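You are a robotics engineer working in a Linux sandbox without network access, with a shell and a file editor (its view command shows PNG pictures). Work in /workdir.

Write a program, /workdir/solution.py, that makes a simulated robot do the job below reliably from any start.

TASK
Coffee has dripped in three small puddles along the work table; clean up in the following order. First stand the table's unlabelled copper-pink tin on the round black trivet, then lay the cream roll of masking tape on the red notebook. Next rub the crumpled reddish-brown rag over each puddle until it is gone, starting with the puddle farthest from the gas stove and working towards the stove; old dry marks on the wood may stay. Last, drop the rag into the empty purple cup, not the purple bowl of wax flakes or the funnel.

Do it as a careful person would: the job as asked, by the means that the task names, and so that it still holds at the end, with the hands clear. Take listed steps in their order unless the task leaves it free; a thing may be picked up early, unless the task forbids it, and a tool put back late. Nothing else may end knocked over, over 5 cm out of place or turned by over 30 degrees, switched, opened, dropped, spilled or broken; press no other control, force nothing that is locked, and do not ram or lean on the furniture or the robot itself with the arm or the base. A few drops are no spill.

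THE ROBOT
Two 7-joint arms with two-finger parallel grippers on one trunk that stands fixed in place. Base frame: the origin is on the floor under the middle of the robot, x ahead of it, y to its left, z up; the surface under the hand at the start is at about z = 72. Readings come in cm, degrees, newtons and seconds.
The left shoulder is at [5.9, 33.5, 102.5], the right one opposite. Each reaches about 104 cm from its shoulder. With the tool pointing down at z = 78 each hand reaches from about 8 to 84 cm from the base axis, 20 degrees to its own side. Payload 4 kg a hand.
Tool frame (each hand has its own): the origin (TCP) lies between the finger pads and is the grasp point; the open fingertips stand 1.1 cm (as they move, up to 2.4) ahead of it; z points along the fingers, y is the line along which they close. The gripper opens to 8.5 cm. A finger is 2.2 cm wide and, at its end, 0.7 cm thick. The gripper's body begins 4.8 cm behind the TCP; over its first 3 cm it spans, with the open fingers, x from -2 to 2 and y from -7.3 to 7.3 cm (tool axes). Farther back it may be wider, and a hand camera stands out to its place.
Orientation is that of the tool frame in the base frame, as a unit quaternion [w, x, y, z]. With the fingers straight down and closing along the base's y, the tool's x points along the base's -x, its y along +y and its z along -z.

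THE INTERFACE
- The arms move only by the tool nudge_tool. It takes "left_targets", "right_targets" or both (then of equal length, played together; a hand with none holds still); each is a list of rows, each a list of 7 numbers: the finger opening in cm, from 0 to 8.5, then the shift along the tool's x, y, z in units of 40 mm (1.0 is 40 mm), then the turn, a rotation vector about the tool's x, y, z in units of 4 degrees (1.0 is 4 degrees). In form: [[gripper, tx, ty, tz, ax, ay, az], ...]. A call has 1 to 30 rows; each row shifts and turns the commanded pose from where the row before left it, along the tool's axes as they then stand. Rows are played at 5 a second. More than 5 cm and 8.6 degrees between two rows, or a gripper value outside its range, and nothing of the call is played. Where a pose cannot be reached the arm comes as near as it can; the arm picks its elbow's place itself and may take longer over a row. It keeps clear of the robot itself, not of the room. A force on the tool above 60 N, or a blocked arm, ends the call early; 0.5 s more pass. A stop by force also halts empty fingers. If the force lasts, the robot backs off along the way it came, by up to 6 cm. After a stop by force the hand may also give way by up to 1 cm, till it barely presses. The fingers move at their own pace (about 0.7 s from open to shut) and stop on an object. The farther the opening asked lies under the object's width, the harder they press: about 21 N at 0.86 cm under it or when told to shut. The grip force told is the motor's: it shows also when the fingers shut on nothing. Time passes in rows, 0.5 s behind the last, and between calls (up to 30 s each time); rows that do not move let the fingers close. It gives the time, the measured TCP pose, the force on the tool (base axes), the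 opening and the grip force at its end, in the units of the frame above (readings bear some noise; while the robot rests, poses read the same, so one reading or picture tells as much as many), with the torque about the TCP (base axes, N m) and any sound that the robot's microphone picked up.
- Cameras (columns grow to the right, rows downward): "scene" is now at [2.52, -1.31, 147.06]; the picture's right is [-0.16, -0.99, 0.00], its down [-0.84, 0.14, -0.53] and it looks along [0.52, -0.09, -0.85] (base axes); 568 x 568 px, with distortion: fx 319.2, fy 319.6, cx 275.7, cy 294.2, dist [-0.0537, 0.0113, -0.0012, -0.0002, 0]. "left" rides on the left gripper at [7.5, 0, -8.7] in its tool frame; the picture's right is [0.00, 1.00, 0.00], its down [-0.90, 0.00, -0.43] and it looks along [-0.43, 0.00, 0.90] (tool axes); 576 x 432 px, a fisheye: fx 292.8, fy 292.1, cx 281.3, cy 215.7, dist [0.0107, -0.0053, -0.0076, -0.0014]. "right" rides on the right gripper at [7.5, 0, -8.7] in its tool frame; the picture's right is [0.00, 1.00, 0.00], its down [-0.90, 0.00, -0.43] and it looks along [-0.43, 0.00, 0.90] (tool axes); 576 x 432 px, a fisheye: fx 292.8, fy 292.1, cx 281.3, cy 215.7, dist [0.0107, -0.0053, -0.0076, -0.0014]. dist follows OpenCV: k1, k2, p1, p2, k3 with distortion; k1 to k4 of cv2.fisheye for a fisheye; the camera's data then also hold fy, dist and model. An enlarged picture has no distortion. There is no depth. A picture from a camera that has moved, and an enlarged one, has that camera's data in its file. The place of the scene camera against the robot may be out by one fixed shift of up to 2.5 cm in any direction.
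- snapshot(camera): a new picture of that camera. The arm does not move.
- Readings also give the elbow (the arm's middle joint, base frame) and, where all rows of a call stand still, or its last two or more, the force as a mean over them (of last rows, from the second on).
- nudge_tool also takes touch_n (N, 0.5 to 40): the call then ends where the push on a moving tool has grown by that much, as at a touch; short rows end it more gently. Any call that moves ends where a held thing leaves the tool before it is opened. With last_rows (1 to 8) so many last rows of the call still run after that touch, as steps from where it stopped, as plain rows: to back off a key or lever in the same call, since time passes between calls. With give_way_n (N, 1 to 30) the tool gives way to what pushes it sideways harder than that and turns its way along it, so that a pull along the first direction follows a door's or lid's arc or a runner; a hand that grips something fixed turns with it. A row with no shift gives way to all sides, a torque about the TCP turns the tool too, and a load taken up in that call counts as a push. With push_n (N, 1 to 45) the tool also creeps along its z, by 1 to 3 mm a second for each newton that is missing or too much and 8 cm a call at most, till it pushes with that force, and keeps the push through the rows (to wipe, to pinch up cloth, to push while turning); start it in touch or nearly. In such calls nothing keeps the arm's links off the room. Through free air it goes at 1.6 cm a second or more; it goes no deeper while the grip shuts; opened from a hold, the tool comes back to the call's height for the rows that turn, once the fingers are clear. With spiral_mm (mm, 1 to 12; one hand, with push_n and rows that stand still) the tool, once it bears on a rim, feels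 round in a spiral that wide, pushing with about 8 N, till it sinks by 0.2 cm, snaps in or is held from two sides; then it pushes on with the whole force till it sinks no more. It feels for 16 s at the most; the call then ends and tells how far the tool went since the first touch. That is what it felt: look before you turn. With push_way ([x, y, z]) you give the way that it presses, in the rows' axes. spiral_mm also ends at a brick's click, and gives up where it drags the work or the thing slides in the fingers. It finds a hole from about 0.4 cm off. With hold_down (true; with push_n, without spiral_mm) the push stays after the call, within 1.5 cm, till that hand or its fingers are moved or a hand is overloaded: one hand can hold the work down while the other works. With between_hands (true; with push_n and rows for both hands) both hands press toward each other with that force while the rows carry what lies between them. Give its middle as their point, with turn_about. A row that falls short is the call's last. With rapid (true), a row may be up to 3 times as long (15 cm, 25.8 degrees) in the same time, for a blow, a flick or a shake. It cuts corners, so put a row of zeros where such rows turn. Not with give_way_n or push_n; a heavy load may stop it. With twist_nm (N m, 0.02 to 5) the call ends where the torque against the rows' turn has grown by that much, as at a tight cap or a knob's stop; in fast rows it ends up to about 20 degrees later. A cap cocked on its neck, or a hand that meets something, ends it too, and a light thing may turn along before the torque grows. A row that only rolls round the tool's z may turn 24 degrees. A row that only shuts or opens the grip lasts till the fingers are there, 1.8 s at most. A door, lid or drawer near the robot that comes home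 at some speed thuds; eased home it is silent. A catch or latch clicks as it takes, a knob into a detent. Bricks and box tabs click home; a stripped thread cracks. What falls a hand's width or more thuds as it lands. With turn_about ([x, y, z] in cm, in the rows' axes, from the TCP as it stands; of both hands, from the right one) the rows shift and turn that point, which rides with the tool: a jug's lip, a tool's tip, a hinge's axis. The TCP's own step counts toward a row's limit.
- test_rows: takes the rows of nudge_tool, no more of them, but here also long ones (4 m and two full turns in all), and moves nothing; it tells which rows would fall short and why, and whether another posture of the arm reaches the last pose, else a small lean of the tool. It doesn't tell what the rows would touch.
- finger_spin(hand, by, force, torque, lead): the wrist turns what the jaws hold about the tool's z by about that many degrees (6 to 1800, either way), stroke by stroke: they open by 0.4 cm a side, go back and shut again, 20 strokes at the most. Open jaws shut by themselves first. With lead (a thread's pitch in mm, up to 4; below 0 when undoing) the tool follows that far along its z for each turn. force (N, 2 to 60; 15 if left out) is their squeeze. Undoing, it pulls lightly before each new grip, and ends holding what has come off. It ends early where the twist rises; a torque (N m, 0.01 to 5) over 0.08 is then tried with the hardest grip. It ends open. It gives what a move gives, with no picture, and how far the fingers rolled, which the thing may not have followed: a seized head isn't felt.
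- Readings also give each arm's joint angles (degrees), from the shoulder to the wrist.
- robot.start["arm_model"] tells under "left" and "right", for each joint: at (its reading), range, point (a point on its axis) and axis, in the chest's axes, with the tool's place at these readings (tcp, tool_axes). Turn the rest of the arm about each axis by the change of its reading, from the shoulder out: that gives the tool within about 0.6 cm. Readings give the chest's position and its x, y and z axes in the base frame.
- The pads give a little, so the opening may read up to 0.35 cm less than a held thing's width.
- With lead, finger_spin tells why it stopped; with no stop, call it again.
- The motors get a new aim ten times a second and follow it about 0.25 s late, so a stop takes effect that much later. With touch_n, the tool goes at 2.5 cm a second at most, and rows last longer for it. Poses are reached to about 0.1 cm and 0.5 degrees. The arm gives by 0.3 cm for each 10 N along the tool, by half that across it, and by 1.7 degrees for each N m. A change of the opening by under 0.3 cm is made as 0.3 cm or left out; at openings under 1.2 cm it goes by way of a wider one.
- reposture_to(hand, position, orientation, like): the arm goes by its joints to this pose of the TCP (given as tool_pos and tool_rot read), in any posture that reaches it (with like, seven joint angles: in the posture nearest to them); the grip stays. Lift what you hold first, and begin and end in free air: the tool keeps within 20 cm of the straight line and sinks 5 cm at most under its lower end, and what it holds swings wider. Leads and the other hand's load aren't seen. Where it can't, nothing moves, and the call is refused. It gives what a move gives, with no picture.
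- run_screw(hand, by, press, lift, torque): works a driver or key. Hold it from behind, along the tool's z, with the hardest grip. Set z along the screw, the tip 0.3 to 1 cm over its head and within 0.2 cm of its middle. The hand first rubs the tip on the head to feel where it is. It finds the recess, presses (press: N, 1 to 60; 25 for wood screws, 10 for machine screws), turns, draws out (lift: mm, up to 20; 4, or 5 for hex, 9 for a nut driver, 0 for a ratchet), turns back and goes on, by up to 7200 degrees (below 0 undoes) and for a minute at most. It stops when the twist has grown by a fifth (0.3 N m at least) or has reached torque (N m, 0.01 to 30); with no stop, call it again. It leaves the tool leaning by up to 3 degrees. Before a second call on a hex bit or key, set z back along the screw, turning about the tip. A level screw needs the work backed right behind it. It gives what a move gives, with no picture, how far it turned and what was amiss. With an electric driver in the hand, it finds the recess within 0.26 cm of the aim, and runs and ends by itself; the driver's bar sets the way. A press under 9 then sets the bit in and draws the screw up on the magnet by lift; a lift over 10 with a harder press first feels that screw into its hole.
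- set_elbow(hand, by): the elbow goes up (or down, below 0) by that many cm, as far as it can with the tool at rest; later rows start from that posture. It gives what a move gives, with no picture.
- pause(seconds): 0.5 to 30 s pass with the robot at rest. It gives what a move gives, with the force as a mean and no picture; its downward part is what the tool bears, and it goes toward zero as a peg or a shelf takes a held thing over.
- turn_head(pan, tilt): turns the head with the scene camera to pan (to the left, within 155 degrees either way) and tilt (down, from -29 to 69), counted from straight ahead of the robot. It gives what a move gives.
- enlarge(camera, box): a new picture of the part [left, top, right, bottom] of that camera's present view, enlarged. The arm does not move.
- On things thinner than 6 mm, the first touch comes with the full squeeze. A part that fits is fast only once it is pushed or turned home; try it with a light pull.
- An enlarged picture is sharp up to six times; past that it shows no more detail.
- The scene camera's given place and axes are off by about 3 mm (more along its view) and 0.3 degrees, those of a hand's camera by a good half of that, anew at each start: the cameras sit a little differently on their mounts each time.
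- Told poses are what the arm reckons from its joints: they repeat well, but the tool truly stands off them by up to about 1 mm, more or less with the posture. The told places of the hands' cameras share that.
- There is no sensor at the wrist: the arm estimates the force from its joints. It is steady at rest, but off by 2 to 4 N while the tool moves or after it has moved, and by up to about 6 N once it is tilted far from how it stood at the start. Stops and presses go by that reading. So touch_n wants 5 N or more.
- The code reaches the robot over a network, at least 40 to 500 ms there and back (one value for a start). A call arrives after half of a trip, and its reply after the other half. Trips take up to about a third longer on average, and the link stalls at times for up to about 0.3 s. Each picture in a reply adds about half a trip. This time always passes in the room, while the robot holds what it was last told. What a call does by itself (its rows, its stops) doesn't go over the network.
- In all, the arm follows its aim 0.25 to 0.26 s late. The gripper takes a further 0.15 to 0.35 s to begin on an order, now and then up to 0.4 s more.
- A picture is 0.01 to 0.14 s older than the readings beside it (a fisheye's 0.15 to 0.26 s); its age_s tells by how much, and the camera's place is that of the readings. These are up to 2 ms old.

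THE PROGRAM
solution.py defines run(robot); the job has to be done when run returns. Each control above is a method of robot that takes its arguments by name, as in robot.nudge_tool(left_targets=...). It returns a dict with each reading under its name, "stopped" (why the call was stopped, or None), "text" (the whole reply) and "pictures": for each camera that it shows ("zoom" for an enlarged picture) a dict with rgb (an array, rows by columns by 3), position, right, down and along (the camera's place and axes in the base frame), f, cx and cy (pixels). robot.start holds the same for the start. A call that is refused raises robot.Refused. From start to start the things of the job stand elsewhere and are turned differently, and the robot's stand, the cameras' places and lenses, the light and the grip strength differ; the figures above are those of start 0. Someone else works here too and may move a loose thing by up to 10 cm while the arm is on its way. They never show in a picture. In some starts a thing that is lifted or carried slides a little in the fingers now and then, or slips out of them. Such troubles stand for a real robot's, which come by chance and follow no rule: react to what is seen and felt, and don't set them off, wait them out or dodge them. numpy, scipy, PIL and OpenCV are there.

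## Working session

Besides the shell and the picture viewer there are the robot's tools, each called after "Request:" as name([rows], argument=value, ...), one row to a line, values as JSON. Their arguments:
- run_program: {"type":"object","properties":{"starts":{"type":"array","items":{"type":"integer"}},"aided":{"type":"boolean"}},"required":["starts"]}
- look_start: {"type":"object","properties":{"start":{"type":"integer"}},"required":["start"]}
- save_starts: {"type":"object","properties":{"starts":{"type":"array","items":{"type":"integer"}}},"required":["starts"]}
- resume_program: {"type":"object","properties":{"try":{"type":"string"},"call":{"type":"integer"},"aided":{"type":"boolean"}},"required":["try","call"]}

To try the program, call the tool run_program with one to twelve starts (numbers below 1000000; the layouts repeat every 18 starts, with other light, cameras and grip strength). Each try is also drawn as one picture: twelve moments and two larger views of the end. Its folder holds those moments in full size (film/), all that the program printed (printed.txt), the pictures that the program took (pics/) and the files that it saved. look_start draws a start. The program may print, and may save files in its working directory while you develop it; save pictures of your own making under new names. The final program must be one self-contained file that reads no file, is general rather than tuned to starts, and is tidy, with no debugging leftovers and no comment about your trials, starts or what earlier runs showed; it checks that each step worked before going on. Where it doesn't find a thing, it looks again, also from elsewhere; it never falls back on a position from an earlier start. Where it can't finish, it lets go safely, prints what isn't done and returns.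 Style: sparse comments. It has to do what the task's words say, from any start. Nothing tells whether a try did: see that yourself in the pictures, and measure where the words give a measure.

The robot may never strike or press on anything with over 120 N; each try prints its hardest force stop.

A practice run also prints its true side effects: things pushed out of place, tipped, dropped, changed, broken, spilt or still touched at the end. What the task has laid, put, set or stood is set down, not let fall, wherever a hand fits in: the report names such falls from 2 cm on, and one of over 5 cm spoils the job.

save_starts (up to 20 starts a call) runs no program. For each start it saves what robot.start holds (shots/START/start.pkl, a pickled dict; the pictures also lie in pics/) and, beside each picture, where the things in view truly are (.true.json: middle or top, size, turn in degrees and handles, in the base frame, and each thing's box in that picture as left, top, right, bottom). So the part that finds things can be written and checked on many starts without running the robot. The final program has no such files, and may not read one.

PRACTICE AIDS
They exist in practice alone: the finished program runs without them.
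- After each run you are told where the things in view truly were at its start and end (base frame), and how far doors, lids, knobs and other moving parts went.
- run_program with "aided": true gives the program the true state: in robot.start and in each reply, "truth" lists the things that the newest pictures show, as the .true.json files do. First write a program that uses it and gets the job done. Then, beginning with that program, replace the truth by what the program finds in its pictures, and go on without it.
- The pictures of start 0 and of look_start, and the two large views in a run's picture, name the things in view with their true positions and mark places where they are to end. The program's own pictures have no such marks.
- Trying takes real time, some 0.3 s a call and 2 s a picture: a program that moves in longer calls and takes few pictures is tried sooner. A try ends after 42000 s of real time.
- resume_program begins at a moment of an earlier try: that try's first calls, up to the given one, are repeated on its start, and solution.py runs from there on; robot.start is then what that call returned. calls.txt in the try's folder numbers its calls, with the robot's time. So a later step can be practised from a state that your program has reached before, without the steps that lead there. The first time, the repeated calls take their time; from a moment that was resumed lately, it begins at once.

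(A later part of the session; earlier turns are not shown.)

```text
truly, parts that move: notebook cover turns from 0 (shut) to 178 (open) degrees: -0 at the start, -0 to -0 on the way, -0 at the end; scale power button slides from 0 (shut) to 1 (open) mm: -0 at the start, -0 to -0 on the way, -0 at the end; scale tare button slides from 0 (shut) to 1 (open) mm: -0 at the start, -0 to -0 on the way, -0 at the end; scale light button slides from 0 (shut) to 1 (open) mm: -0 at the start, -0 to -0 on the way, -0 at the end
Done: tin on the trivet
Done: tape on the notebook
Done: puddles wiped
Done: rag in the cup

start 21: the program ran to its end; ended at 193 s after 115 calls; force stops 0; side effects: none; picture: runs/011_start21/film.png
truly, at the start (base frame, cm): empty tin middle [33.0, -13.0, 74.7], turned -90.0 degrees; trivet top [32.2, -39.4, 73.8], turned -119.0 degrees; masking tape roll middle [33.0, 10.0, 72.9], turned -90.0 degrees; notebook middle [63.8, -9.0, 72.3], turned -76.0 degrees; rag middle [50.0, 5.1, 72.8], its own corners [[45.5, 8.7, 72.5], [46.6, 1.7, 72.0], [54.0, 1.6, 72.5], [54.0, 8.4, 72.6]], 62% lying open; plastic cup middle [48.6, 34.0, 74.8], turned 168.0 degrees; tin lid middle [33.0, -13.0, 76.9], turned -90.0 degrees; spoon middle [59.0, -23.5, 72.9], turned 6.0 degrees; fresh tissue middle [57.9, -35.0, 72.1], its own corners [[53.0, -29.5, 72.1], [52.0, -39.4, 72.0], [62.3, -40.5, 72.0], [63.2, -30.6, 72.0]], 100% lying open; crumpled tissue middle [60.5, 27.4, 72.9], its own corners [[57.8, 31.0, 72.6], [58.4, 24.7, 72.0], [63.2, 24.4, 72.0], [62.6, 29.9, 72.1]], 61% lying open; trivet middle [32.2, -39.4, 72.9], turned -119.0 degrees; notebook cover middle [63.8, -9.0, 72.6], turned to -0.0 degrees (shut 0.0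, open 178.0); tin lid middle [74.5, -35.0, 76.9], turned -50.0 degrees; strip of masking tape middle [36.9, 11.3, 72.9], turned 108.0 degrees; empty tin middle [74.5, -35.0, 74.7], turned -50.0 degrees; tin lid middle [79.5, -26.5, 76.9], turned -90.0 degrees
truly, at the end (base frame, cm): empty tin middle [32.4, -39.5, 76.5], turned -90.0 degrees; trivet top [32.2, -39.4, 73.8], turned -119.0 degrees; masking tape roll middle [63.3, -9.0, 73.6], turned -89.0 degrees; notebook middle [63.9, -9.0, 72.3], turned -76.0 degrees; rag middle [48.4, 34.1, 73.5], its own corners [[46.3, 36.2, 75.7], [46.2, 31.5, 73.8], [50.9, 31.4, 74.3], [50.0, 36.3, 73.4]], 29% lying open; plastic cup middle [48.6, 34.0, 74.8], turned 168.0 degrees; tin lid middle [32.4, -39.5, 78.7], turned -90.0 degrees; trivet middle [32.2, -39.4, 72.9], turned -119.0 degrees; fresh tissue middle [57.9, -35.0, 72.1], its own corners [[53.0, -29.5, 72.1], [52.0, -39.4, 72.0], [62.3, -40.5, 72.0], [63.2, -30.6, 72.0]], 100% lying open; crumpled tissue middle [60.5, 27.4, 72.9], its own corners [[57.8, 31.0, 72.6], [58.4, 24.7, 72.0], [63.2, 24.4, 72.0], [62.6, 29.9, 72.1]], 61% lying open; strip of masking tape middle [37.9, 11.9, 72.0], turned 109.0 degrees; spoon middle [59.0, -23.5, 72.9], turned 6.0 degrees; lighter middle [69.4, 31.8, 72.6], turned -60.0 degrees; tin lid middle [70.5, 39.6, 72.6], turned -90.0 degrees; probe thermometer middle [75.1, 48.0, 72.8], turned 22.0 degrees; tape label middle [48.0, -70.2, 72.2], turned -99.0 degrees
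truly, parts that move: notebook cover turns from 0 (shut) to 178 (open) degrees: -0 at the start, -0 to -0 on the way, -0 at the end; scale power button slides from 0 (shut) to 1 (open) mm: -0 at the start, -0 to -0 on the way, -0 at the end; scale tare button slides from 0 (shut) to 1 (open) mm: -0 at the start, -0 to -0 on the way, -0 at the end; scale light button slides from 0 (shut) to 1 (open) mm: -0 at the start, -0 to -0 on the way, -0 at the end; lighter button slides from 0 (shut) to 4 (open) mm: -0 at the start, -0 to -0 on the way, -0 at the end
Done: tin on the trivet
Done: tape on the notebook
Done: puddles wiped
Done: rag in the cup

start 22: the program ran to its end; ended at 181 s after 117 calls; force stops 0; side effects: none; picture: runs/011_start22/film.png
truly, at the start (base frame, cm): empty tin middle [38.0, -13.0, 74.7], turned -90.0 degrees; trivet top [40.2, -36.4, 73.8], turned -133.0 degrees; masking tape roll middle [38.0, 10.0, 72.9], turned -90.0 degrees; notebook middle [68.8, -9.0, 72.3], turned -76.0 degrees; rag middle [55.0, 5.1, 72.8], its own corners [[50.5, 8.7, 72.5], [51.6, 1.7, 72.0], [59.0, 1.6, 72.5], [59.0, 8.4, 72.6]], 62% lying open; plastic cup middle [56.6, 40.2, 74.8], turned 56.0 degrees; tin lid middle [38.0, -13.0, 76.9], turned -90.0 degrees; strip of masking tape middle [41.9, 11.3, 72.9], turned 108.0 degrees; crumpled tissue middle [65.5, 27.4, 72.9], its own corners [[62.8, 31.0, 72.6], [63.4, 24.7, 72.0], [68.2, 24.4, 72.0], [67.6, 29.9, 72.1]], 61% lying open; spoon middle [64.0, -23.5, 72.9], turned 6.0 degrees; notebook cover middle [68.8, -9.0, 72.6], turned to -0.0 degrees (shut 0.0, open 178.0); scale power button middle [75.7, 11.7, 74.4], slid to -0.0 (shut 0.0, open 0.1); trivet middle [40.2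, -36.4, 72.9], turned -133.0 degrees; scale tare button middle [76.0, 10.0, 74.4], slid to -0.0 (shut 0.0, open 0.1); fresh tissue middle [62.9, -35.0, 72.1], its own corners [[58.0, -29.5, 72.1], [57.0, -39.4, 72.0], [67.3, -40.5, 72.0], [68.2, -30.6, 72.0]], 100% lying open; scale light button middle [76.2, 8.3, 74.4], slid to -0.0 (shut 0.0, open 0.1)
truly, at the end (base frame, cm): empty tin middle [40.3, -36.6, 76.5], turned -90.0 degrees; masking tape roll middle [69.3, -8.7, 73.6], turned -83.0 degrees; notebook middle [68.8, -9.0, 72.3], turned -76.0 degrees; rag middle [56.7, 41.0, 73.7], its own corners [[54.7, 42.9, 74.9], [54.7, 37.4, 73.6], [60.3, 41.1, 74.9], [58.7, 43.3, 73.8]], 29% lying open; plastic cup middle [56.6, 40.3, 74.8], turned 56.0 degrees; tin lid middle [40.3, -36.6, 78.7], turned -90.0 degrees; trivet middle [40.2, -36.4, 72.9], turned -133.0 degrees; fresh tissue middle [62.9, -35.0, 72.1], its own corners [[58.0, -29.5, 72.1], [57.0, -39.4, 72.0], [67.3, -40.5, 72.0], [68.2, -30.6, 72.0]], 100% lying open; crumpled tissue middle [65.5, 27.4, 72.9], its own corners [[62.8, 31.0, 72.6], [63.4, 24.7, 72.0], [68.2, 24.4, 72.0], [67.6, 29.9, 72.1]], 61% lying open; strip of masking tape middle [43.2, 12.6, 72.0], turned 116.0 degrees; tape label middle [53.0, -70.2, 72.2], turned -99.0 degrees; spoon middle [64.0, -23.5, 72.9], turned 6.0 degrees; tape label middle [56.2, -70.2, 72.3], turned -86.0 degrees; lighter middle [74.4, 31.8, 72.6], turned -60.0 degrees; tape label middle [59.4, -70.2, 72.2], turned -79.0 degrees; tin lid middle [75.5, 39.6, 72.6], turned -90.0 degrees
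truly, parts that move: notebook cover turns from 0 (shut) to 178 (open) degrees: -0 at the start, -0 to -0 on the way, -0 at the end; scale power button slides from 0 (shut) to 1 (open) mm: -0 at the start, -0 to -0 on the way, -0 at the end; scale tare button slides from 0 (shut) to 1 (open) mm: -0 at the start, -0 to -0 on the way, -0 at the end; scale light button slides from 0 (shut) to 1 (open) mm: -0 at the start, -0 to -0 on the way, -0 at the end; lighter button slides from 0 (shut) to 4 (open) mm: -0 at the start, -0 to -0 on the way, -0 at the end
Done: tin on the trivet
Done: tape on the notebook
Done: puddles wiped
Done: rag in the cup

start 24: the program ran to its end; ended at 214 s after 118 calls; force stops 0; side effects: none; picture: runs/011_start24/film.png
truly, at the start (base frame, cm): empty tin middle [38.0, -13.0, 74.7], turned -90.0 degrees; trivet top [39.7, -39.6, 73.8], turned -156.0 degrees; masking tape roll middle [38.0, 10.0, 72.9], turned -90.0 degrees; notebook middle [68.8, -9.0, 72.3], turned -75.0 degrees; rag middle [55.0, 5.1, 72.8], its own corners [[50.5, 8.7, 72.5], [51.6, 1.7, 72.0], [59.0, 1.6, 72.5], [59.0, 8.4, 72.6]], 62% lying open; plastic cup middle [54.5, 29.2, 74.8], turned -39.0 degrees; tin lid middle [38.0, -13.0, 76.9], turned -90.0 degrees; crumpled tissue middle [65.5, 27.4, 72.9], its own corners [[62.8, 31.0, 72.6], [63.4, 24.7, 72.0], [68.2, 24.4, 72.0], [67.6, 29.9, 72.1]], 61% lying open; trivet middle [39.7, -39.6, 72.9], turned -156.0 degrees; spoon middle [64.0, -23.5, 72.9], turned 6.0 degrees; notebook cover middle [68.8, -9.0, 72.6], turned to -0.0 degrees (shut 0.0, open 178.0); scale power button middle [75.7, 11.7, 74.4], slid to -0.0 (shut 0.0, open 0.1)
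truly, at the end (base frame, cm): empty tin middle [39.8, -39.4, 76.5], turned -90.0 degrees; masking tape roll middle [68.7, -8.9, 73.6], turned -86.0 degrees; notebook middle [68.9, -9.0, 72.3], turned -75.0 degrees; rag middle [54.2, 29.3, 73.6], its own corners [[52.7, 31.8, 75.8], [51.9, 26.7, 73.8], [55.3, 25.7, 74.1], [57.1, 31.5, 74.1]], 32% lying open; plastic cup middle [54.5, 29.2, 74.8], turned -39.0 degrees; tin lid middle [39.8, -39.4, 78.7], turned -90.0 degrees; trivet middle [39.7, -39.6, 72.9], turned -156.0 degrees; fresh tissue middle [62.9, -35.0, 72.1], its own corners [[58.1, -29.5, 72.1], [57.0, -39.4, 72.0], [67.3, -40.5, 72.0], [68.2, -30.5, 72.0]], 100% lying open; crumpled tissue middle [65.5, 27.4, 72.9], its own corners [[62.8, 31.0, 72.6], [63.4, 24.7, 72.0], [68.2, 24.4, 72.0], [67.6, 29.9, 72.1]], 61% lying open; strip of masking tape middle [43.0, 12.2, 72.0], turned 113.0 degrees; tape label middle [53.0, -70.2, 72.2], turned -99.0 degrees; spoon middle [64.0, -23.5, 72.9], turned 6.0 degrees; tape label middle [56.2, -70.2, 72.3], turned -86.0 degrees; lighter middle [74.4, 31.8, 72.6], turned -60.0 degrees; tape label middle [59.4, -70.2, 72.2], turned -79.0 degrees; tin lid middle [75.4, 39.6, 72.6], turned -90.0 degrees
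truly, parts that move: notebook cover turns from 0 (shut) to 178 (open) degrees: -0 at the start, -0 to -0 on the way, -0 at the end; scale power button slides from 0 (shut) to 1 (open) mm: -0 at the start, -0 to -0 on the way, -0 at the end; scale light button slides from 0 (shut) to 1 (open) mm: -0 at the start, -0 to -0 on the way, -0 at the end; scale tare button slides from 0 (shut) to 1 (open) mm: -0 at the start, -0 to -0 on the way, -0 at the end; lighter button slides from 0 (shut) to 4 (open) mm: -0 at the start, -0 to -0 on the way, -0 at the end
Done: tin on the trivet
Done: tape on the notebook
Done: puddles wiped
Done: rag in the cup

start 25: the program ran to its end; ended at 75 s after 59 calls; force stops 0; side effects: none; picture: runs/011_start25/film.png
truly, at the start (base frame, cm): empty tin middle [38.0, -8.0, 74.7], turned -90.0 degrees; trivet top [39.8, -33.2, 73.8], turned -154.0 degrees; masking tape roll middle [38.0, 15.0, 72.9], turned -90.0 degrees; notebook middle [68.8, -4.0, 72.3], turned -76.0 degrees; rag middle [55.0, 10.1, 72.8], its own corners [[50.5, 13.7, 72.5], [51.6, 6.7, 72.0], [59.0, 6.6, 72.5], [59.1, 13.4, 72.6]], 62% lying open; plastic cup middle [54.2, 32.0, 74.8], turned -136.0 degrees; tin lid middle [38.0, -8.0, 76.9], turned -90.0 degrees; crumpled tissue middle [65.5, 32.4, 72.9], its own corners [[62.8, 36.0, 72.6], [63.4, 29.7, 72.0], [68.2, 29.4, 72.0], [67.6, 34.9, 72.1]], 61% lying open; trivet middle [39.8, -33.2, 72.9], turned -154.0 degrees; lighter middle [74.4, 36.8, 72.6], turned -60.0 degrees; spoon middle [64.0, -18.5, 72.9], turned 6.0 degrees; fresh tissue middle [62.9, -30.0, 72.1], its own corners [[58.1, -24.5, 72.1], [57.0, -34.4, 72.0], [67.3, -35.5, 72.0], [68.2, -25.6, 72.0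]], 100% lying open
truly, at the end (base frame, cm): empty tin middle [39.8, -33.4, 76.5], turned -90.0 degrees; masking tape roll middle [52.7, 0.1, 72.9], turned -87.0 degrees; notebook middle [68.8, -4.0, 72.3], turned -76.0 degrees; rag middle [55.1, 10.4, 72.8], its own corners [[50.7, 14.3, 72.5], [51.5, 7.2, 72.0], [58.9, 6.6, 72.6], [59.3, 13.5, 72.6]], 63% lying open; plastic cup middle [54.2, 32.0, 74.8], turned -136.0 degrees; tin lid middle [39.8, -33.4, 78.7], turned -90.0 degrees; trivet middle [39.8, -33.2, 72.9], turned -154.0 degrees; strip of masking tape middle [43.0, 16.8, 72.0], turned 111.0 degrees; crumpled tissue middle [65.5, 32.4, 72.9], its own corners [[62.8, 36.0, 72.6], [63.4, 29.7, 72.0], [68.2, 29.4, 72.0], [67.6, 34.9, 72.1]], 61% lying open; fresh tissue middle [62.9, -30.0, 72.1], its own corners [[58.1, -24.5, 72.1], [57.0, -34.4, 72.0], [67.3, -35.5, 72.0], [68.2, -25.6, 72.0]], 100% lying open; tape label middle [53.0, -65.2, 72.2], turned -99.0 degrees; tape label middle [56.2, -65.2, 72.3], turned -86.0 degrees; tape label middle [59.4, -65.2, 72.2], turned -79.0 degrees; tongs middle [71.5, -57.5, 73.5], turned 4.0 degrees; lighter middle [74.4, 36.8, 72.6], turned -60.0 degrees; tin lid middle [75.5, 44.6, 72.6], turned -90.0 degrees
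truly, parts that move: notebook cover turns from 0 (shut) to 178 (open) degrees: -0 at the start, -0 to -0 on the way, -0 at the end; scale power button slides from 0 (shut) to 1 (open) mm: -0 at the start, -0 to -0 on the way, -0 at the end; scale tare button slides from 0 (shut) to 1 (open) mm: -0 at the start, -0 to -0 on the way, -0 at the end
Done: tin on the trivet
#30 t=46.6 l [47.87, 3.97, 77.28] F[-0.1, 0.1, 0.6] w=0.61 g=35.7   ['left hand out of reach, approached as far as the arm can: row 10 (row 10: joint 1 at its end (1 is at the shoulder); short by 1.6 cm and 0.0 degrees)']
#34 t=49.6 l [49.09, 3.72, 77.39] F[-0.1, 0.5, -0.5] w=0.61 g=35.4   ['left hand out of reach, approached as far as the arm can: row 1 (row 1: joint 1 at its end (1 is at the shoulder); short by 0.4 cm and 0.0 degrees)']
#38 t=52.6 l [50.3, 3.58, 77.3] F[0.8, -0.7, -0.1] w=0.61 g=35.5   ['left hand out of reach, approached as far as the arm can: row 1 (row 1: joint 1 at its end (1 is at the shoulder); short by 0.7 cm and 0.0 degrees)']
#42 t=55.7 l [50.78, 3.57, 77.31] F[-0.2, -0.3, -0.2] w=0.61 g=35.5   ['left hand out of reach, approached as far as the arm can: row 1 (row 1: joint 1 at its end (1 is at the shoulder); short by 1.3 cm and 0.0 degrees)']
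#46 t=58.7 l [51.35, 3.53, 77.32] F[0.5, 0.5, -0.5] w=0.61 g=35.4   ['left hand out of reach, approached as far as the arm can: row 1 (row 1: joint 1 at its end (1 is at the shoulder); short by 1.2 cm and 0.0 degrees)']
#50 t=61.8 l [52.32, 3.48, 77.41] F[-0.5, -0.1, 0.2] w=0.61 g=35.4   ['left hand out of reach, approached as far as the arm can: row 1 (row 1: joint 1 at its end (1 is at the shoulder); short by 0.9 cm and 1.0 degrees)']
Stopped, as the notebook could not be pinned down. Not done: tape on the notebook, puddles wiped, rag in the cup
#54 t=66.0 l [52.44, 3.7, 75.14] F[0.3, -0.7, 0.6] w=0.61 g=35.3 {'touch_n': 6}  ['left hand out of reach, approached as far as the arm can: row 7 (row 7: joint 1 at its end (1 is at the shoulder); short by 0.4 cm and 1.0 degrees)']
#57 t=71.0 l [52.48, 3.87, 86.11] F[-0.2, 0.3, -1.0] w=8.53 g=0.2   ['left hand out of reach, approached as far as the arm can: row 2 (row 2: joint 1 at its end (1 is at the shoulder); short by 1.8 cm and 4.0 degrees)']

start 26: the program ran to its end; ended at 185 s after 115 calls; force stops 0; side effects: none; picture: runs/011_start26/film.png
truly, at the start (base frame, cm): empty tin middle [38.0, -13.0, 74.7], turned -90.0 degrees; trivet top [45.2, -46.7, 73.8], turned 8.0 degrees; masking tape roll middle [39.4, 11.3, 72.9], turned 90.0 degrees; notebook middle [68.8, -9.0, 72.3], turned -76.0 degrees; rag middle [55.0, 5.1, 72.8], its own corners [[50.5, 8.7, 72.5], [51.6, 1.7, 72.0], [59.0, 1.6, 72.5], [59.0, 8.4, 72.6]], 62% lying open; plastic cup middle [51.0, 40.1, 74.8], turned -16.0 degrees; tin lid middle [38.0, -13.0, 76.9], turned -90.0 degrees; strip of masking tape middle [35.5, 10.0, 72.9], turned -72.0 degrees; fresh tissue middle [62.9, -35.0, 72.1], its own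 corners [[58.0, -29.5, 72.1], [57.0, -39.4, 72.0], [67.3, -40.5, 72.0], [68.2, -30.6, 72.0]], 100% lying open; spoon middle [64.0, -23.5, 72.9], turned 6.0 degrees; trivet middle [45.2, -46.7, 72.9], turned 8.0 degrees; crumpled tissue middle [65.5, 27.4, 72.9], its own corners [[62.8, 31.0, 72.6], [63.4, 24.7, 72.0], [68.2, 24.4, 72.0], [67.6, 29.9, 72.1]], 61% lying open; notebook cover middle [68.8, -9.0, 72.6], turned to -0.0 degrees (shut 0.0, open 178.0); tin lid middle [79.5, -35.0, 76.9], turned -50.0 degrees; scale power button middle [75.7, 11.7, 74.4], slid to -0.0 (shut 0.0, open 0.1); scale tare button middle [76.0, 10.0, 74.4], slid to -0.0 (shut 0.0, open 0.1)
truly, at the end (base frame, cm): empty tin middle [45.2, -46.9, 76.5], turned -90.0 degrees; trivet top [45.2, -46.7, 73.8], turned 8.0 degrees; masking tape roll middle [68.7, -9.8, 73.6], turned 91.0 degrees; notebook middle [68.9, -9.0, 72.3], turned -75.0 degrees; rag middle [50.9, 40.2, 73.8], its own corners [[48.1, 41.7, 75.2], [49.1, 37.7, 72.4], [53.6, 37.4, 74.7], [53.1, 41.9, 72.6]], 27% lying open; plastic cup middle [51.0, 40.1, 74.8], turned -16.0 degrees; tin lid middle [45.2, -46.9, 78.7], turned -90.0 degrees; trivet middle [45.2, -46.7, 72.9], turned 8.0 degrees; fresh tissue middle [62.9, -35.0, 72.1], its own corners [[58.0, -29.5, 72.1], [57.0, -39.4, 72.0], [67.3, -40.5, 72.0], [68.2, -30.6, 72.0]], 100% lying open; crumpled tissue middle [65.5, 27.4, 72.9], its own corners [[62.8, 31.0, 72.6], [63.4, 24.7, 72.0], [68.2, 24.4, 72.0], [67.6, 29.9, 72.1]], 61% lying open; tape label middle [53.0, -70.2, 72.2], turned -99.0 degrees; spoon middle [64.0, -23.5, 72.9], turned 6.0 degrees; tape label middle [56.2, -70.2, 72.3], turned -86.0 degrees; lighter middle [74.4, 31.8, 72.6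], turned -60.0 degrees; tape label middle [59.4, -70.2, 72.2], turned -79.0 degrees; tin lid middle [75.5, 39.6, 72.6], turned -90.0 degrees
truly, parts that move: notebook cover turns from 0 (shut) to 178 (open) degrees: -0 at the start, -0 to -0 on the way, -0 at the end; scale power button slides from 0 (shut) to 1 (open) mm: -0 at the start, -0 to -0 on the way, -0 at the end; scale tare button slides from 0 (shut) to 1 (open) mm: -0 at the start, -0 to -0 on the way, -0 at the end; scale light button slides from 0 (shut) to 1 (open) mm: -0 at the start, -0 to -0 on the way, -0 at the end; lighter button slides from 0 (shut) to 4 (open) mm: -0 at the start, -0 to -0 on the way, -0 at the end
Done: tin on the trivet
Done: tape on the notebook
Done: puddles wiped
Done: rag in the cup

start 27: the program ran to its end; ended at 189 s after 115 calls; force stops 0; side effects: none; picture: runs/011_start27/film.png
truly, at the start (base frame, cm): empty tin middle [33.0, -13.0, 74.7], turned -90.0 degrees; trivet top [39.8, -43.8, 73.8], turned -179.0 degrees; masking tape roll middle [33.0, 10.0, 72.9], turned -90.0 degrees; notebook middle [63.8, -9.0, 72.3], turned -75.0 degrees; rag middle [50.0, 5.1, 72.8], its own corners [[45.5, 8.7, 72.5], [46.6, 1.7, 72.0], [54.0, 1.6, 72.5], [54.0, 8.4, 72.6]], 62% lying open; plastic cup middle [49.6, 21.3, 74.8], turned -115.0 degrees; fresh tissue middle [57.9, -35.0, 72.1], its own corners [[53.1, -29.5, 72.1], [52.0, -39.4, 72.0], [62.3, -40.5, 72.0], [63.2, -30.5, 72.0]], 100% lying open; spoon middle [59.0, -23.5, 72.9], turned 6.0 degrees; tin lid middle [74.5, -35.0, 76.9], turned -50.0 degrees; trivet middle [39.8, -43.8, 72.9], turned -179.0 degrees; empty tin middle [74.5, -35.0, 74.7], turned -50.0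 degrees; tin lid middle [79.5, -26.5, 76.9], turned -90.0 degrees; empty tin middle [79.5, -26.5, 74.7], turned -90.0 degrees; strip of masking tape middle [36.9, 11.3, 72.9], turned 108.0 degrees; tin lid middle [33.0, -13.0, 76.9], turned -90.0 degrees; notebook cover middle [63.8, -9.0, 72.6], turned to -0.0 degrees (shut 0.0, open 178.0)
truly, at the end (base frame, cm): empty tin middle [39.7, -43.9, 76.5], turned -91.0 degrees; masking tape roll middle [64.3, -8.9, 73.6], turned -80.0 degrees; notebook middle [63.9, -9.0, 72.3], turned -75.0 degrees; rag middle [49.5, 21.8, 73.8], its own corners [[48.5, 24.4, 75.1], [47.0, 18.9, 74.4], [53.2, 20.5, 74.4], [51.4, 24.2, 74.6]], 28% lying open; plastic cup middle [49.6, 21.3, 74.8], turned -115.0 degrees; tin lid middle [39.7, -43.9, 78.7], turned -91.0 degrees; trivet middle [39.8, -43.8, 72.9], turned -179.0 degrees; fresh tissue middle [57.9, -35.0, 72.1], its own corners [[53.1, -29.5, 72.1], [52.0, -39.4, 72.0], [62.3, -40.5, 72.0], [63.2, -30.5, 72.0]], 100% lying open; crumpled tissue middle [60.5, 27.4, 72.9], its own corners [[57.8, 31.0, 72.6], [58.4, 24.7, 72.0], [63.2, 24.4, 72.0], [62.6, 29.9, 72.1]], 61% lying open; strip of masking tape middle [38.1, 12.5, 72.0], turned 118.0 degrees; spoon middle [59.0, -23.5, 72.9], turned 6.0 degrees; lighter middle [69.4, 31.8, 72.6], turned -60.0 degrees; tin lid middle [70.4, 39.6, 72.6], turned -90.0 degrees; probe thermometer middle [75.1, 48.0, 72.8], turned 22.0 degrees; tape label middle [48.0, -70.2, 72.2], turned -99.0 degrees; tin lid middle [74.5, -35.0, 76.9], turned -50.0 degrees
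truly, parts that move: notebook cover turns from 0 (shut) to 178 (open) degrees: -0 at the start, -0 to -0 on the way, -0 at the end; scale power button slides from 0 (shut) to 1 (open) mm: -0 at the start, -0 to -0 on the way, -0 at the end; scale tare button slides from 0 (shut) to 1 (open) mm: -0 at the start, -0 to -0 on the way, -0 at the end; scale light button slides from 0 (shut) to 1 (open) mm: -0 at the start, -0 to -0 on the way, -0 at the end; lighter button slides from 0 (shut) to 4 (open) mm: -0 at the start, -0 to -0 on the way, -0 at the end
Done: tin on the trivet
Done: tape on the notebook
Done: puddles wiped
Done: rag in the cup

start 30: the program ran to its end; ended at 183 s after 114 calls; force stops 0; side effects: none; picture: runs/011_start30/film.png
truly, at the start (base frame, cm): empty tin middle [38.0, -8.0, 74.7], turned -90.0 degrees; trivet top [40.2, -47.2, 73.8], turned 128.0 degrees; masking tape roll middle [37.5, 15.1, 72.9], turned -76.0 degrees; notebook middle [68.8, -4.0, 72.3], turned -76.0 degrees; rag middle [55.0, 10.1, 72.8], its own corners [[50.5, 13.7, 72.5], [51.6, 6.7, 72.0], [59.0, 6.6, 72.5], [59.1, 13.4, 72.6]], 62% lying open; plastic cup middle [61.1, 44.3, 74.8], turned 103.0 degrees; tin lid middle [38.0, -8.0, 76.9], turned -90.0 degrees; strip of masking tape middle [41.0, 17.3, 72.9], turned 122.0 degrees; fresh tissue middle [62.9, -30.0, 72.1], its own corners [[58.1, -24.5, 72.1], [57.0, -34.4, 72.0], [67.3, -35.5, 72.0], [68.2, -25.6, 72.0]], 100% lying open; spoon middle [64.0, -18.5, 72.9], turned 6.0 degrees; crumpled tissue middle [65.5, 32.4, 72.9], its own corners [[62.8, 36.0, 72.6], [63.4, 29.7, 72.0], [68.2, 29.4, 72.0], [67.6, 34.9, 72.1]], 61% lying open; scale power button middle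 [75.7, 16.7, 74.4], slid to -0.0 (shut 0.0, open 0.1); tin lid middle [79.5, -30.0, 76.9], turned -50.0 degrees; notebook cover middle [68.8, -4.0, 72.6], turned to -0.0 degrees (shut 0.0, open 178.0); trivet middle [40.2, -47.2, 72.9], turned 128.0 degrees; scale tare button middle [76.0, 15.0, 74.4], slid to -0.0 (shut 0.0, open 0.1)
truly, at the end (base frame, cm): empty tin middle [40.0, -47.2, 76.5], turned -90.0 degrees; masking tape roll middle [69.7, -3.9, 73.6], turned -68.0 degrees; notebook middle [68.9, -4.0, 72.3], turned -76.0 degrees; rag middle [60.9, 44.5, 73.6], its own corners [[59.8, 47.5, 75.3], [58.8, 41.7, 74.5], [62.2, 41.1, 75.1], [63.9, 45.0, 73.0]], 31% lying open; plastic cup middle [61.1, 44.3, 74.8], turned 103.0 degrees; tin lid middle [40.0, -47.2, 78.7], turned -90.0 degrees; trivet middle [40.2, -47.2, 72.9], turned 128.0 degrees; strip of masking tape middle [42.0, 18.5, 72.0], turned 131.0 degrees; crumpled tissue middle [65.5, 32.4, 72.9], its own corners [[62.8, 36.0, 72.6], [63.4, 29.7, 72.0], [68.2, 29.4, 72.0], [67.6, 34.9, 72.1]], 61% lying open; fresh tissue middle [62.9, -30.0, 72.1], its own corners [[58.1, -24.5, 72.1], [57.0, -34.4, 72.0], [67.3, -35.5, 72.0], [68.2, -25.6, 72.0]], 100% lying open; tape label middle [53.0, -65.2, 72.2], turned -99.0 degrees; tape label middle [56.2, -65.2, 72.3], turned -86.0 degrees; tape label middle [59.4, -65.2, 72.2], turned -79.0 degrees; tongs middle [71.5, -57.5, 73.5], turned 4.0 degrees; lighter middle [74.4, 36.8, 72.6], turned -60.0 degrees; tin lid middle [75.5, 44.6, 72.6], turned -90.0 degrees
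truly, parts that move: scale power button slides from 0 (shut) to 1 (open) mm: -0 at the start, -0 to -0 on the way, -0 at the end; notebook cover turns from 0 (shut) to 178 (open) degrees: -0 at the start, -0 to -0 on the way, -0 at the end; scale tare button slides from 0 (shut) to 1 (open) mm: -0 at the start, -0 to -0 on the way, -0 at the end; scale light button slides from 0 (shut) to 1 (open) mm: -0 at the start, -0 to -0 on the way, -0 at the end; lighter button slides from 0 (shut) to 4 (open) mm: -0 at the start, -0 to -0 on the way, -0 at the end
Done: tin on the trivet
Done: tape on the notebook
Done: puddles wiped
Done: rag in the cup

start 33: the program ran to its end; ended at 186 s after 115 calls; force stops 0; side effects: none; picture: runs/011_start33/film.png
truly, at the start (base frame, cm): empty tin middle [38.0, -8.0, 74.7], turned -90.0 degrees; trivet top [39.5, -31.5, 73.8], turned 21.0 degrees; masking tape roll middle [38.0, 15.0, 72.9], turned -90.0 degrees; notebook middle [68.8, -4.0, 72.3], turned -76.0 degrees; rag middle [55.0, 10.1, 72.8], its own corners [[50.5, 13.7, 72.5], [51.6, 6.7, 72.0], [59.0, 6.6, 72.5], [59.1, 13.4, 72.6]], 62% lying open; plastic cup middle [53.0, 40.8, 74.8], turned -104.0 degrees; tin lid middle [38.0, -8.0, 76.9], turned -90.0 degrees; trivet middle [39.5, -31.5, 72.9], turned 21.0 degrees; fresh tissue middle [62.9, -30.0, 72.1], its own corners [[58.1, -24.5, 72.1], [57.0, -34.4, 72.0], [67.3, -35.5, 72.0], [68.2, -25.6, 72.0]], 100% lying open; spoon middle [64.0, -18.5, 72.9], turned 6.0 degrees; strip of masking tape middle [41.9, 16.3, 72.9], turned 108.0 degrees; crumpled tissue middle [65.5, 32.4, 72.9], its own corners [[62.8, 36.0, 72.6], [63.4, 29.7, 72.0], [68.2, 29.4, 72.0], [67.6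, 34.9, 72.1]], 61% lying open; notebook cover middle [68.8, -4.0, 72.6], turned to -0.0 degrees (shut 0.0, open 178.0); tin lid middle [79.5, -30.0, 76.9], turned -50.0 degrees; empty tin middle [79.5, -30.0, 74.7], turned -50.0 degrees; tin lid middle [84.5, -21.5, 76.9], turned -90.0 degrees
truly, at the end (base frame, cm): empty tin middle [39.6, -31.6, 76.5], turned -90.0 degrees; masking tape roll middle [68.8, -4.3, 73.6], turned -88.0 degrees; notebook middle [68.9, -4.0, 72.3], turned -75.0 degrees; rag middle [52.9, 41.6, 73.7], its own corners [[50.4, 43.4, 75.0], [50.5, 40.1, 72.7], [56.7, 39.8, 75.9], [55.0, 43.7, 72.4]], 29% lying open; plastic cup middle [53.0, 41.0, 74.8], turned -104.0 degrees; tin lid middle [39.6, -31.6, 78.7], turned -90.0 degrees; trivet middle [39.5, -31.5, 72.9], turned 21.0 degrees; strip of masking tape middle [43.0, 16.9, 72.0], turned 111.0 degrees; crumpled tissue middle [65.5, 32.4, 72.9], its own corners [[62.8, 36.0, 72.6], [63.4, 29.7, 72.0], [68.2, 29.4, 72.0], [67.6, 34.9, 72.1]], 61% lying open; fresh tissue middle [62.9, -30.0, 72.1], its own corners [[58.1, -24.5, 72.1], [57.0, -34.4, 72.0], [67.3, -35.5, 72.0], [68.2, -25.6, 72.0]], 100% lying open; tape label middle [53.0, -65.2, 72.2], turned -99.0 degrees; tape label middle [56.2, -65.2, 72.3], turned -86.0 degrees; tape label middle [59.4, -65.2, 72.2], turned -79.0 degrees; tongs middle [71.5, -57.5, 73.5], turned 4.0 degrees; lighter middle [74.4, 36.8, 72.6], turned -60.0 degrees; tin lid middle [75.5, 44.6, 72.6], turned -90.0 degrees
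truly, parts that move: notebook cover turns from 0 (shut) to 178 (open) degrees: -0 at the start, -0 to -0 on the way, -0 at the end; scale light button slides from 0 (shut) to 1 (open) mm: -0 at the start, -0 to -0 on the way, -0 at the end; scale tare button slides from 0 (shut) to 1 (open) mm: -0 at the start, -0 to -0 on the way, -0 at the end; scale power button slides from 0 (shut) to 1 (open) mm: -0 at the start, -0 to -0 on the way, -0 at the end; lighter button slides from 0 (shut) to 4 (open) mm: -0 at the start, -0 to -0 on the way, -0 at the end
Done: tin on the trivet
Done: tape on the notebook
Done: puddles wiped
Done: rag in the cup

start 34: the program ran to its end; ended at 225 s after 115 calls; force stops 0; side effects: none; picture: runs/011_start34/film.png
truly, at the start (base frame, cm): empty tin middle [38.0, -13.0, 74.7], turned -90.0 degrees; trivet top [36.4, -52.7, 73.8], turned 102.0 degrees; masking tape roll middle [38.0, 10.0, 72.9], turned -90.0 degrees; notebook middle [68.8, -9.0, 72.3], turned -76.0 degrees; rag middle [55.0, 5.1, 72.8], its own corners [[50.5, 8.7, 72.5], [51.6, 1.7, 72.0], [59.0, 1.6, 72.5], [59.0, 8.4, 72.6]], 62% lying open; plastic cup middle [55.2, 36.1, 74.8], turned -11.0 degrees; strip of masking tape middle [41.9, 11.3, 72.9], turned 108.0 degrees; tin lid middle [38.0, -13.0, 76.9], turned -90.0 degrees; crumpled tissue middle [65.5, 27.4, 72.9], its own corners [[62.8, 31.0, 72.6], [63.4, 24.7, 72.0], [68.2, 24.4, 72.0], [67.6, 29.9, 72.1]], 61% lying open; scale power button middle [75.7, 11.7, 74.4], slid to -0.0 (shut 0.0, open 0.1); spoon middle [64.0, -23.5, 72.9], turned 6.0 degrees; scale tare button middle [76.0, 10.0, 74.4], slid to -0.0 (shut 0.0, open 0.1); scale light button middle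 [76.2, 8.3, 74.4], slid to -0.0 (shut 0.0, open 0.1); fresh tissue middle [62.9, -35.0, 72.1], its own corners [[58.0, -29.5, 72.1], [57.0, -39.4, 72.0], [67.3, -40.5, 72.0], [68.2, -30.6, 72.0]], 100% lying open; notebook cover middle [68.8, -9.0, 72.6], turned to -0.0 degrees (shut 0.0, open 178.0); paper tissue middle [71.5, -3.7, 72.0], its own corners [[64.3, -2.4, 72.0], [69.7, -10.8, 72.0], [78.7, -5.1, 72.0], [73.3, 3.3, 72.0]], 100% lying open
truly, at the end (base frame, cm): empty tin middle [36.4, -52.6, 76.5], turned -90.0 degrees; trivet top [36.4, -52.7, 73.8], turned 102.0 degrees; masking tape roll middle [69.0, -8.9, 73.6], turned -87.0 degrees; notebook middle [68.9, -9.0, 72.3], turned -76.0 degrees; rag middle [54.9, 36.3, 73.6], its own corners [[52.4, 38.4, 75.0], [52.7, 33.7, 73.5], [56.2, 33.1, 72.8], [58.1, 38.1, 73.2]], 30% lying open; plastic cup middle [55.2, 36.1, 74.8], turned -11.0 degrees; tin lid middle [36.4, -52.6, 78.7], turned -90.0 degrees; trivet middle [36.4, -52.7, 72.9], turned 102.0 degrees; fresh tissue middle [62.9, -35.0, 72.1], its own corners [[58.0, -29.5, 72.1], [57.0, -39.4, 72.0], [67.3, -40.5, 72.0], [68.2, -30.6, 72.0]], 100% lying open; crumpled tissue middle [65.5, 27.4, 72.9], its own corners [[62.8, 31.0, 72.6], [63.4, 24.7, 72.0], [68.2, 24.4, 72.0], [67.6, 29.9, 72.1]], 61% lying open; strip of masking tape middle [43.0, 12.1, 72.0], turned 112.0 degrees; tape label middle [53.0, -70.2, 72.2], turned -99.0 degrees; spoon middle [64.0, -23.5, 72.9], turned 6.0 degrees; tape label middle [56.2, -70.2, 72.3], turned -86.0 degrees; lighter middle [74.4, 31.8, 72.6], turned -60.0 degrees; tape label middle [59.4, -70.2, 72.2], turned -79.0 degrees
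truly, parts that move: scale power button slides from 0 (shut) to 1 (open) mm: -0 at the start, -0 to -0 on the way, -0 at the end; scale tare button slides from 0 (shut) to 1 (open) mm: -0 at the start, -0 to -0 on the way, -0 at the end; scale light button slides from 0 (shut) to 1 (open) mm: -0 at the start, -0 to -0 on the way, -0 at the end; notebook cover turns from 0 (shut) to 178 (open) degrees: -0 at the start, -0 to -0 on the way, -0 at the end; lighter button slides from 0 (shut) to 4 (open) mm: -0 at the start, -0 to -0 on the way, -0 at the end
Done: tin on the trivet
Done: tape on the notebook
Done: puddles wiped
Done: rag in the cup
```

```bash
cd /workdir; cat runs/011_start25/detail.txt | cut -c1-150 | sed -n 19,70p; head -c 1500 runs/011_start25/calls.txt
```

```text
   #0 find_stove [([87.3, 103.0], 1.0, 0.0)]
   #0 find_stove [([106.5, 72.5], 0.0, 0.0)]
   #0 find_stove [([72.6, 106.0], 0.11, 0.0)]
#1 t=4.5 l [41.97, 38.01, 104.5] F[0.4, -0.4, -0.5] w=8.53 g=0.0   
#2 t=5.6 l [41.97, 38.01, 99.96] F[0.6, -0.6, -0.2] w=8.53 g=0.0   
#3 t=7.6 r [36.96, -8.72, 91.0] F[1.1, 0.5, 1.8] w=8.53 g=0.0   
#4 t=8.7 r [37.12, -8.65, 85.92] F[-0.2, -0.1, 1.4] w=8.53 g=0.0   
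   #5 see tin [38.1 -8. ] score 0.94 true [38.0, -8.0, 74.7] err 0.07
   #5 see trivet [ 39.9 -32.8] score 0.98 true [39.8, -33.2, 73.8] err 0.46
#6 t=10.4 r [38.01, -7.99, 80.03] F[0.8, -0.7, 0.9] w=8.53 g=0.0   
#7 t=13.3 r [38.17, -8.08, 75.86] F[-0.5, 0.0, 1.6] w=8.53 g=0.0 {'touch_n': 6}  
#8 t=14.8 r [38.19, -8.08, 75.91] F[-0.3, -0.1, 2.4] w=6.66 g=34.9   
#9 t=16.3 r [38.13, -8.08, 79.2] F[-0.3, 0.4, 0.0] w=6.66 g=35.1   
#10 t=19.8 r [39.99, -32.7, 79.15] F[0.1, 1.2, 0.7] w=6.66 g=34.3   
   #11 see trivet [ 40.  -33.4] score 0.74 true [39.8, -33.2, 73.8] err 0.29
#12 t=21.0 r [40.09, -33.37, 79.18] F[-0.1, 0.6, 0.4] w=6.66 g=35.4   
#13 t=23.0 r [40.01, -33.42, 77.69] F[0.3, -0.4, 1.8] w=6.66 g=35.3 {'touch_n': 6} touch 
#14 t=24.7 r [40.02, -33.42, 77.7] F[0.6, -0.3, 1.3] w=8.53 g=0.1   
#15 t=26.0 r [40.04, -33.38, 84.01] F[-0.8, 0.5, -0.3] w=8.53 g=0.1   
#16 t=26.9 r [40.02, -33.4, 86.0] F[1.2, -0.7, 0.7] w=8.53 g=0.0   
#17 t=27.8 r [40.03, -33.36, 85.98] F[0.9, 0.1, -0.3] w=8.53 g=0.1   
   #18 see tin [ 39.9 -33.4] score 0.94 true [39.8, -33.4, 76.5] err 0.11
   #18 see trivet [ 40.  -33.4] score 0.86 true [39.8, -33.2, 73.8] err 0.29
#19 t=29.1 r [39.98, -33.39, 88.03] F[0.3, 0.1, -1.4] w=8.53 g=0.1   
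#20 t=30.6 r [41.97, -42.08, 99.98] F[0.2, 0.7, 0.8] w=8.53 g=0.0   
#21 t=32.7 l [36.95, 13.99, 88.99] F[-0.2, -0.7, 1.5] w=8.53 g=0.1   
#22 t=34.1 l [37.07, 14.05, 83.97] F[-0.6, 0.5, 0.2] w=8.53 g=0.1   
   #23 see tape [38.  14.8] score 0.79 true [38.0, 15.0, 72.9] err 0.20
   #23 see cup [57.5 27.8] score 0.00 true [54.2, 32.0, 74.8] err 5.33
   #23 see notebook [60.4 -2.4] score 0.39 true [68.8, -4.0, 72.3] err 8.50
#24 t=36.2 l [37.96, 18.58, 81.04] F[0.6, -0.3, 0.6] w=3.54 g=0.1   
#25 t=37.6 l [37.99, 18.59, 76.83] F[-0.5, -0.3, 0.0] w=3.54 g=0.0   
#26 t=40.0 l [38.0, 18.55, 74.43] F[1.0, -0.1, 1.5] w=3.54 g=0.1 {'touch_n': 6} touch 
#27 t=40.9 l [37.96, 18.63, 74.75] F[0.9, 0.7, 1.1] w=3.54 g=0.1   
#28 t=42.6 l [37.98, 18.63, 74.75] F[1.0, 0.5, 1.3] w=0.61 g=35.6   
#29 t=43.7 l [37.96, 18.61, 77.44] F[0.9, -0.3, 0.0] w=0.61 g=35.7   
#30 t=46.6 l [47.87, 3.97, 77.28] F[-0.1, 0.1, 0.6] w=0.61 g=35.7   ['left hand out of reach, approached as far as the arm can: row 10 (row 10: joint 
   #31 see notebook [60.4 -3.6] score 0.15 true [68.8, -4.0, 72.3] err 8.46
   #33 see notebook [67.4 -5. ] score 0.75 true [68.8, -4.0, 72.3] err 1.74
#34 t=49.6 l [49.09, 3.72, 77.39] F[-0.1, 0.5, -0.5] w=0.61 g=35.4   ['left hand out of reach, approached as far as the arm can: row 1 (row 1: joint 1
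   #35 see notebook [61.4 -3.6] score 0.22 true [68.8, -4.0, 72.3] err 7.39
   #37 see notebook [67.4 -5.2] score 0.71 true [68.8, -4.0, 72.3] err 1.90
#38 t=52.6 l [50.3, 3.58, 77.3] F[0.8, -0.7, -0.1] w=0.61 g=35.5   ['left hand out of reach, approached as far as the arm can: row 1 (row 1: joint 1 a
   #39 see notebook [62.4 -3.8] score 0.28 true [68.8, -4.0, 72.3] err 6.43
   #41 see notebook [67.2 -5.2] score 0.67 true [68.8, -4.0, 72.3] err 1.99
#42 t=55.7 l [50.78, 3.57, 77.31] F[-0.2, -0.3, -0.2] w=0.61 g=35.5   ['left hand out of reach, approached as far as the arm can: row 1 (row 1: joint 
   #43 see notebook [63.5 -4.5] score 0.31 true [68.8, -4.0, 72.3] err 5.32
   #45 see notebook [67.6 -5.2] score 0.64 true [68.8, -4.0, 72.3] err 1.70
#46 t=58.7 l [51.35, 3.53, 77.32] F[0.5, 0.5, -0.5] w=0.61 g=35.4   ['left hand out of reach, approached as far as the arm can: row 1 (row 1: joint 1 
   #47 see notebook [63.3 -3.8] score 0.35 true [68.8, -4.0, 72.3] err 5.54
   #49 see notebook [67.6 -5.2] score 0.65 true [68.8, -4.0, 72.3] err 1.70
#50 t=61.8 l [52.32, 3.48, 77.41] F[-0.5, -0.1, 0.2] w=0.61 g=35.4   ['left hand out of reach, approached as far as the arm can: row 1 (row 1: joint 1
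1 4.5 s nudge_tool
2 5.6 s nudge_tool
3 7.6 s nudge_tool
4 8.7 s nudge_tool
5 8.9 s snapshot
6 10.4 s nudge_tool
7 13.3 s nudge_tool
8 14.8 s nudge_tool
9 16.3 s nudge_tool
10 19.8 s nudge_tool
11 20.0 s snapshot
12 21.0 s nudge_tool
13 23.0 s nudge_tool
14 24.7 s nudge_tool
15 26.0 s nudge_tool
16 26.9 s nudge_tool
17 27.8 s nudge_tool
18 28.0 s snapshot
19 29.1 s nudge_tool
20 30.6 s nudge_tool
21 32.7 s nudge_tool
22 34.1 s nudge_tool
23 34.3 s snapshot
24 36.2 s nudge_tool
25 37.6 s nudge_tool
26 40.0 s nudge_tool
27 40.9 s nudge_tool
28 42.6 s nudge_tool
29 43.7 s nudge_tool
30 46.6 s nudge_tool
31 46.8 s snapshot
32 48.3 s turn_head
33 48.5 s snapshot
34 49.6 s nudge_tool
35 49.9 s snapshot
36 51.3 s turn_head
37 51.5 s snapshot
38 52.6 s nudge_tool
39 52.9 s snapshot
40 54.3 s turn_head
41 54.5 s snapshot
42 55.7 s nudge_tool
43 55.9 s snapshot
44 57.3 s turn_head
45 57.5 s snapshot
46 58.7 s nudge_tool
47 58.9 s snapshot
48 60.4 s turn_head
49 60.6 s snapshot
50 61.8 s nudge_tool
51 62.0 s snapshot
52 63.5 s turn_head
53 63.7 s snapshot
54 66.0 s nudge_tool
55 67.8 s nudge_tool
56 69.4 s nudge_tool
57 71.0 s nudge_tool
58 73.7 s nudge_tool
59 74.6 s nudge_tool
```

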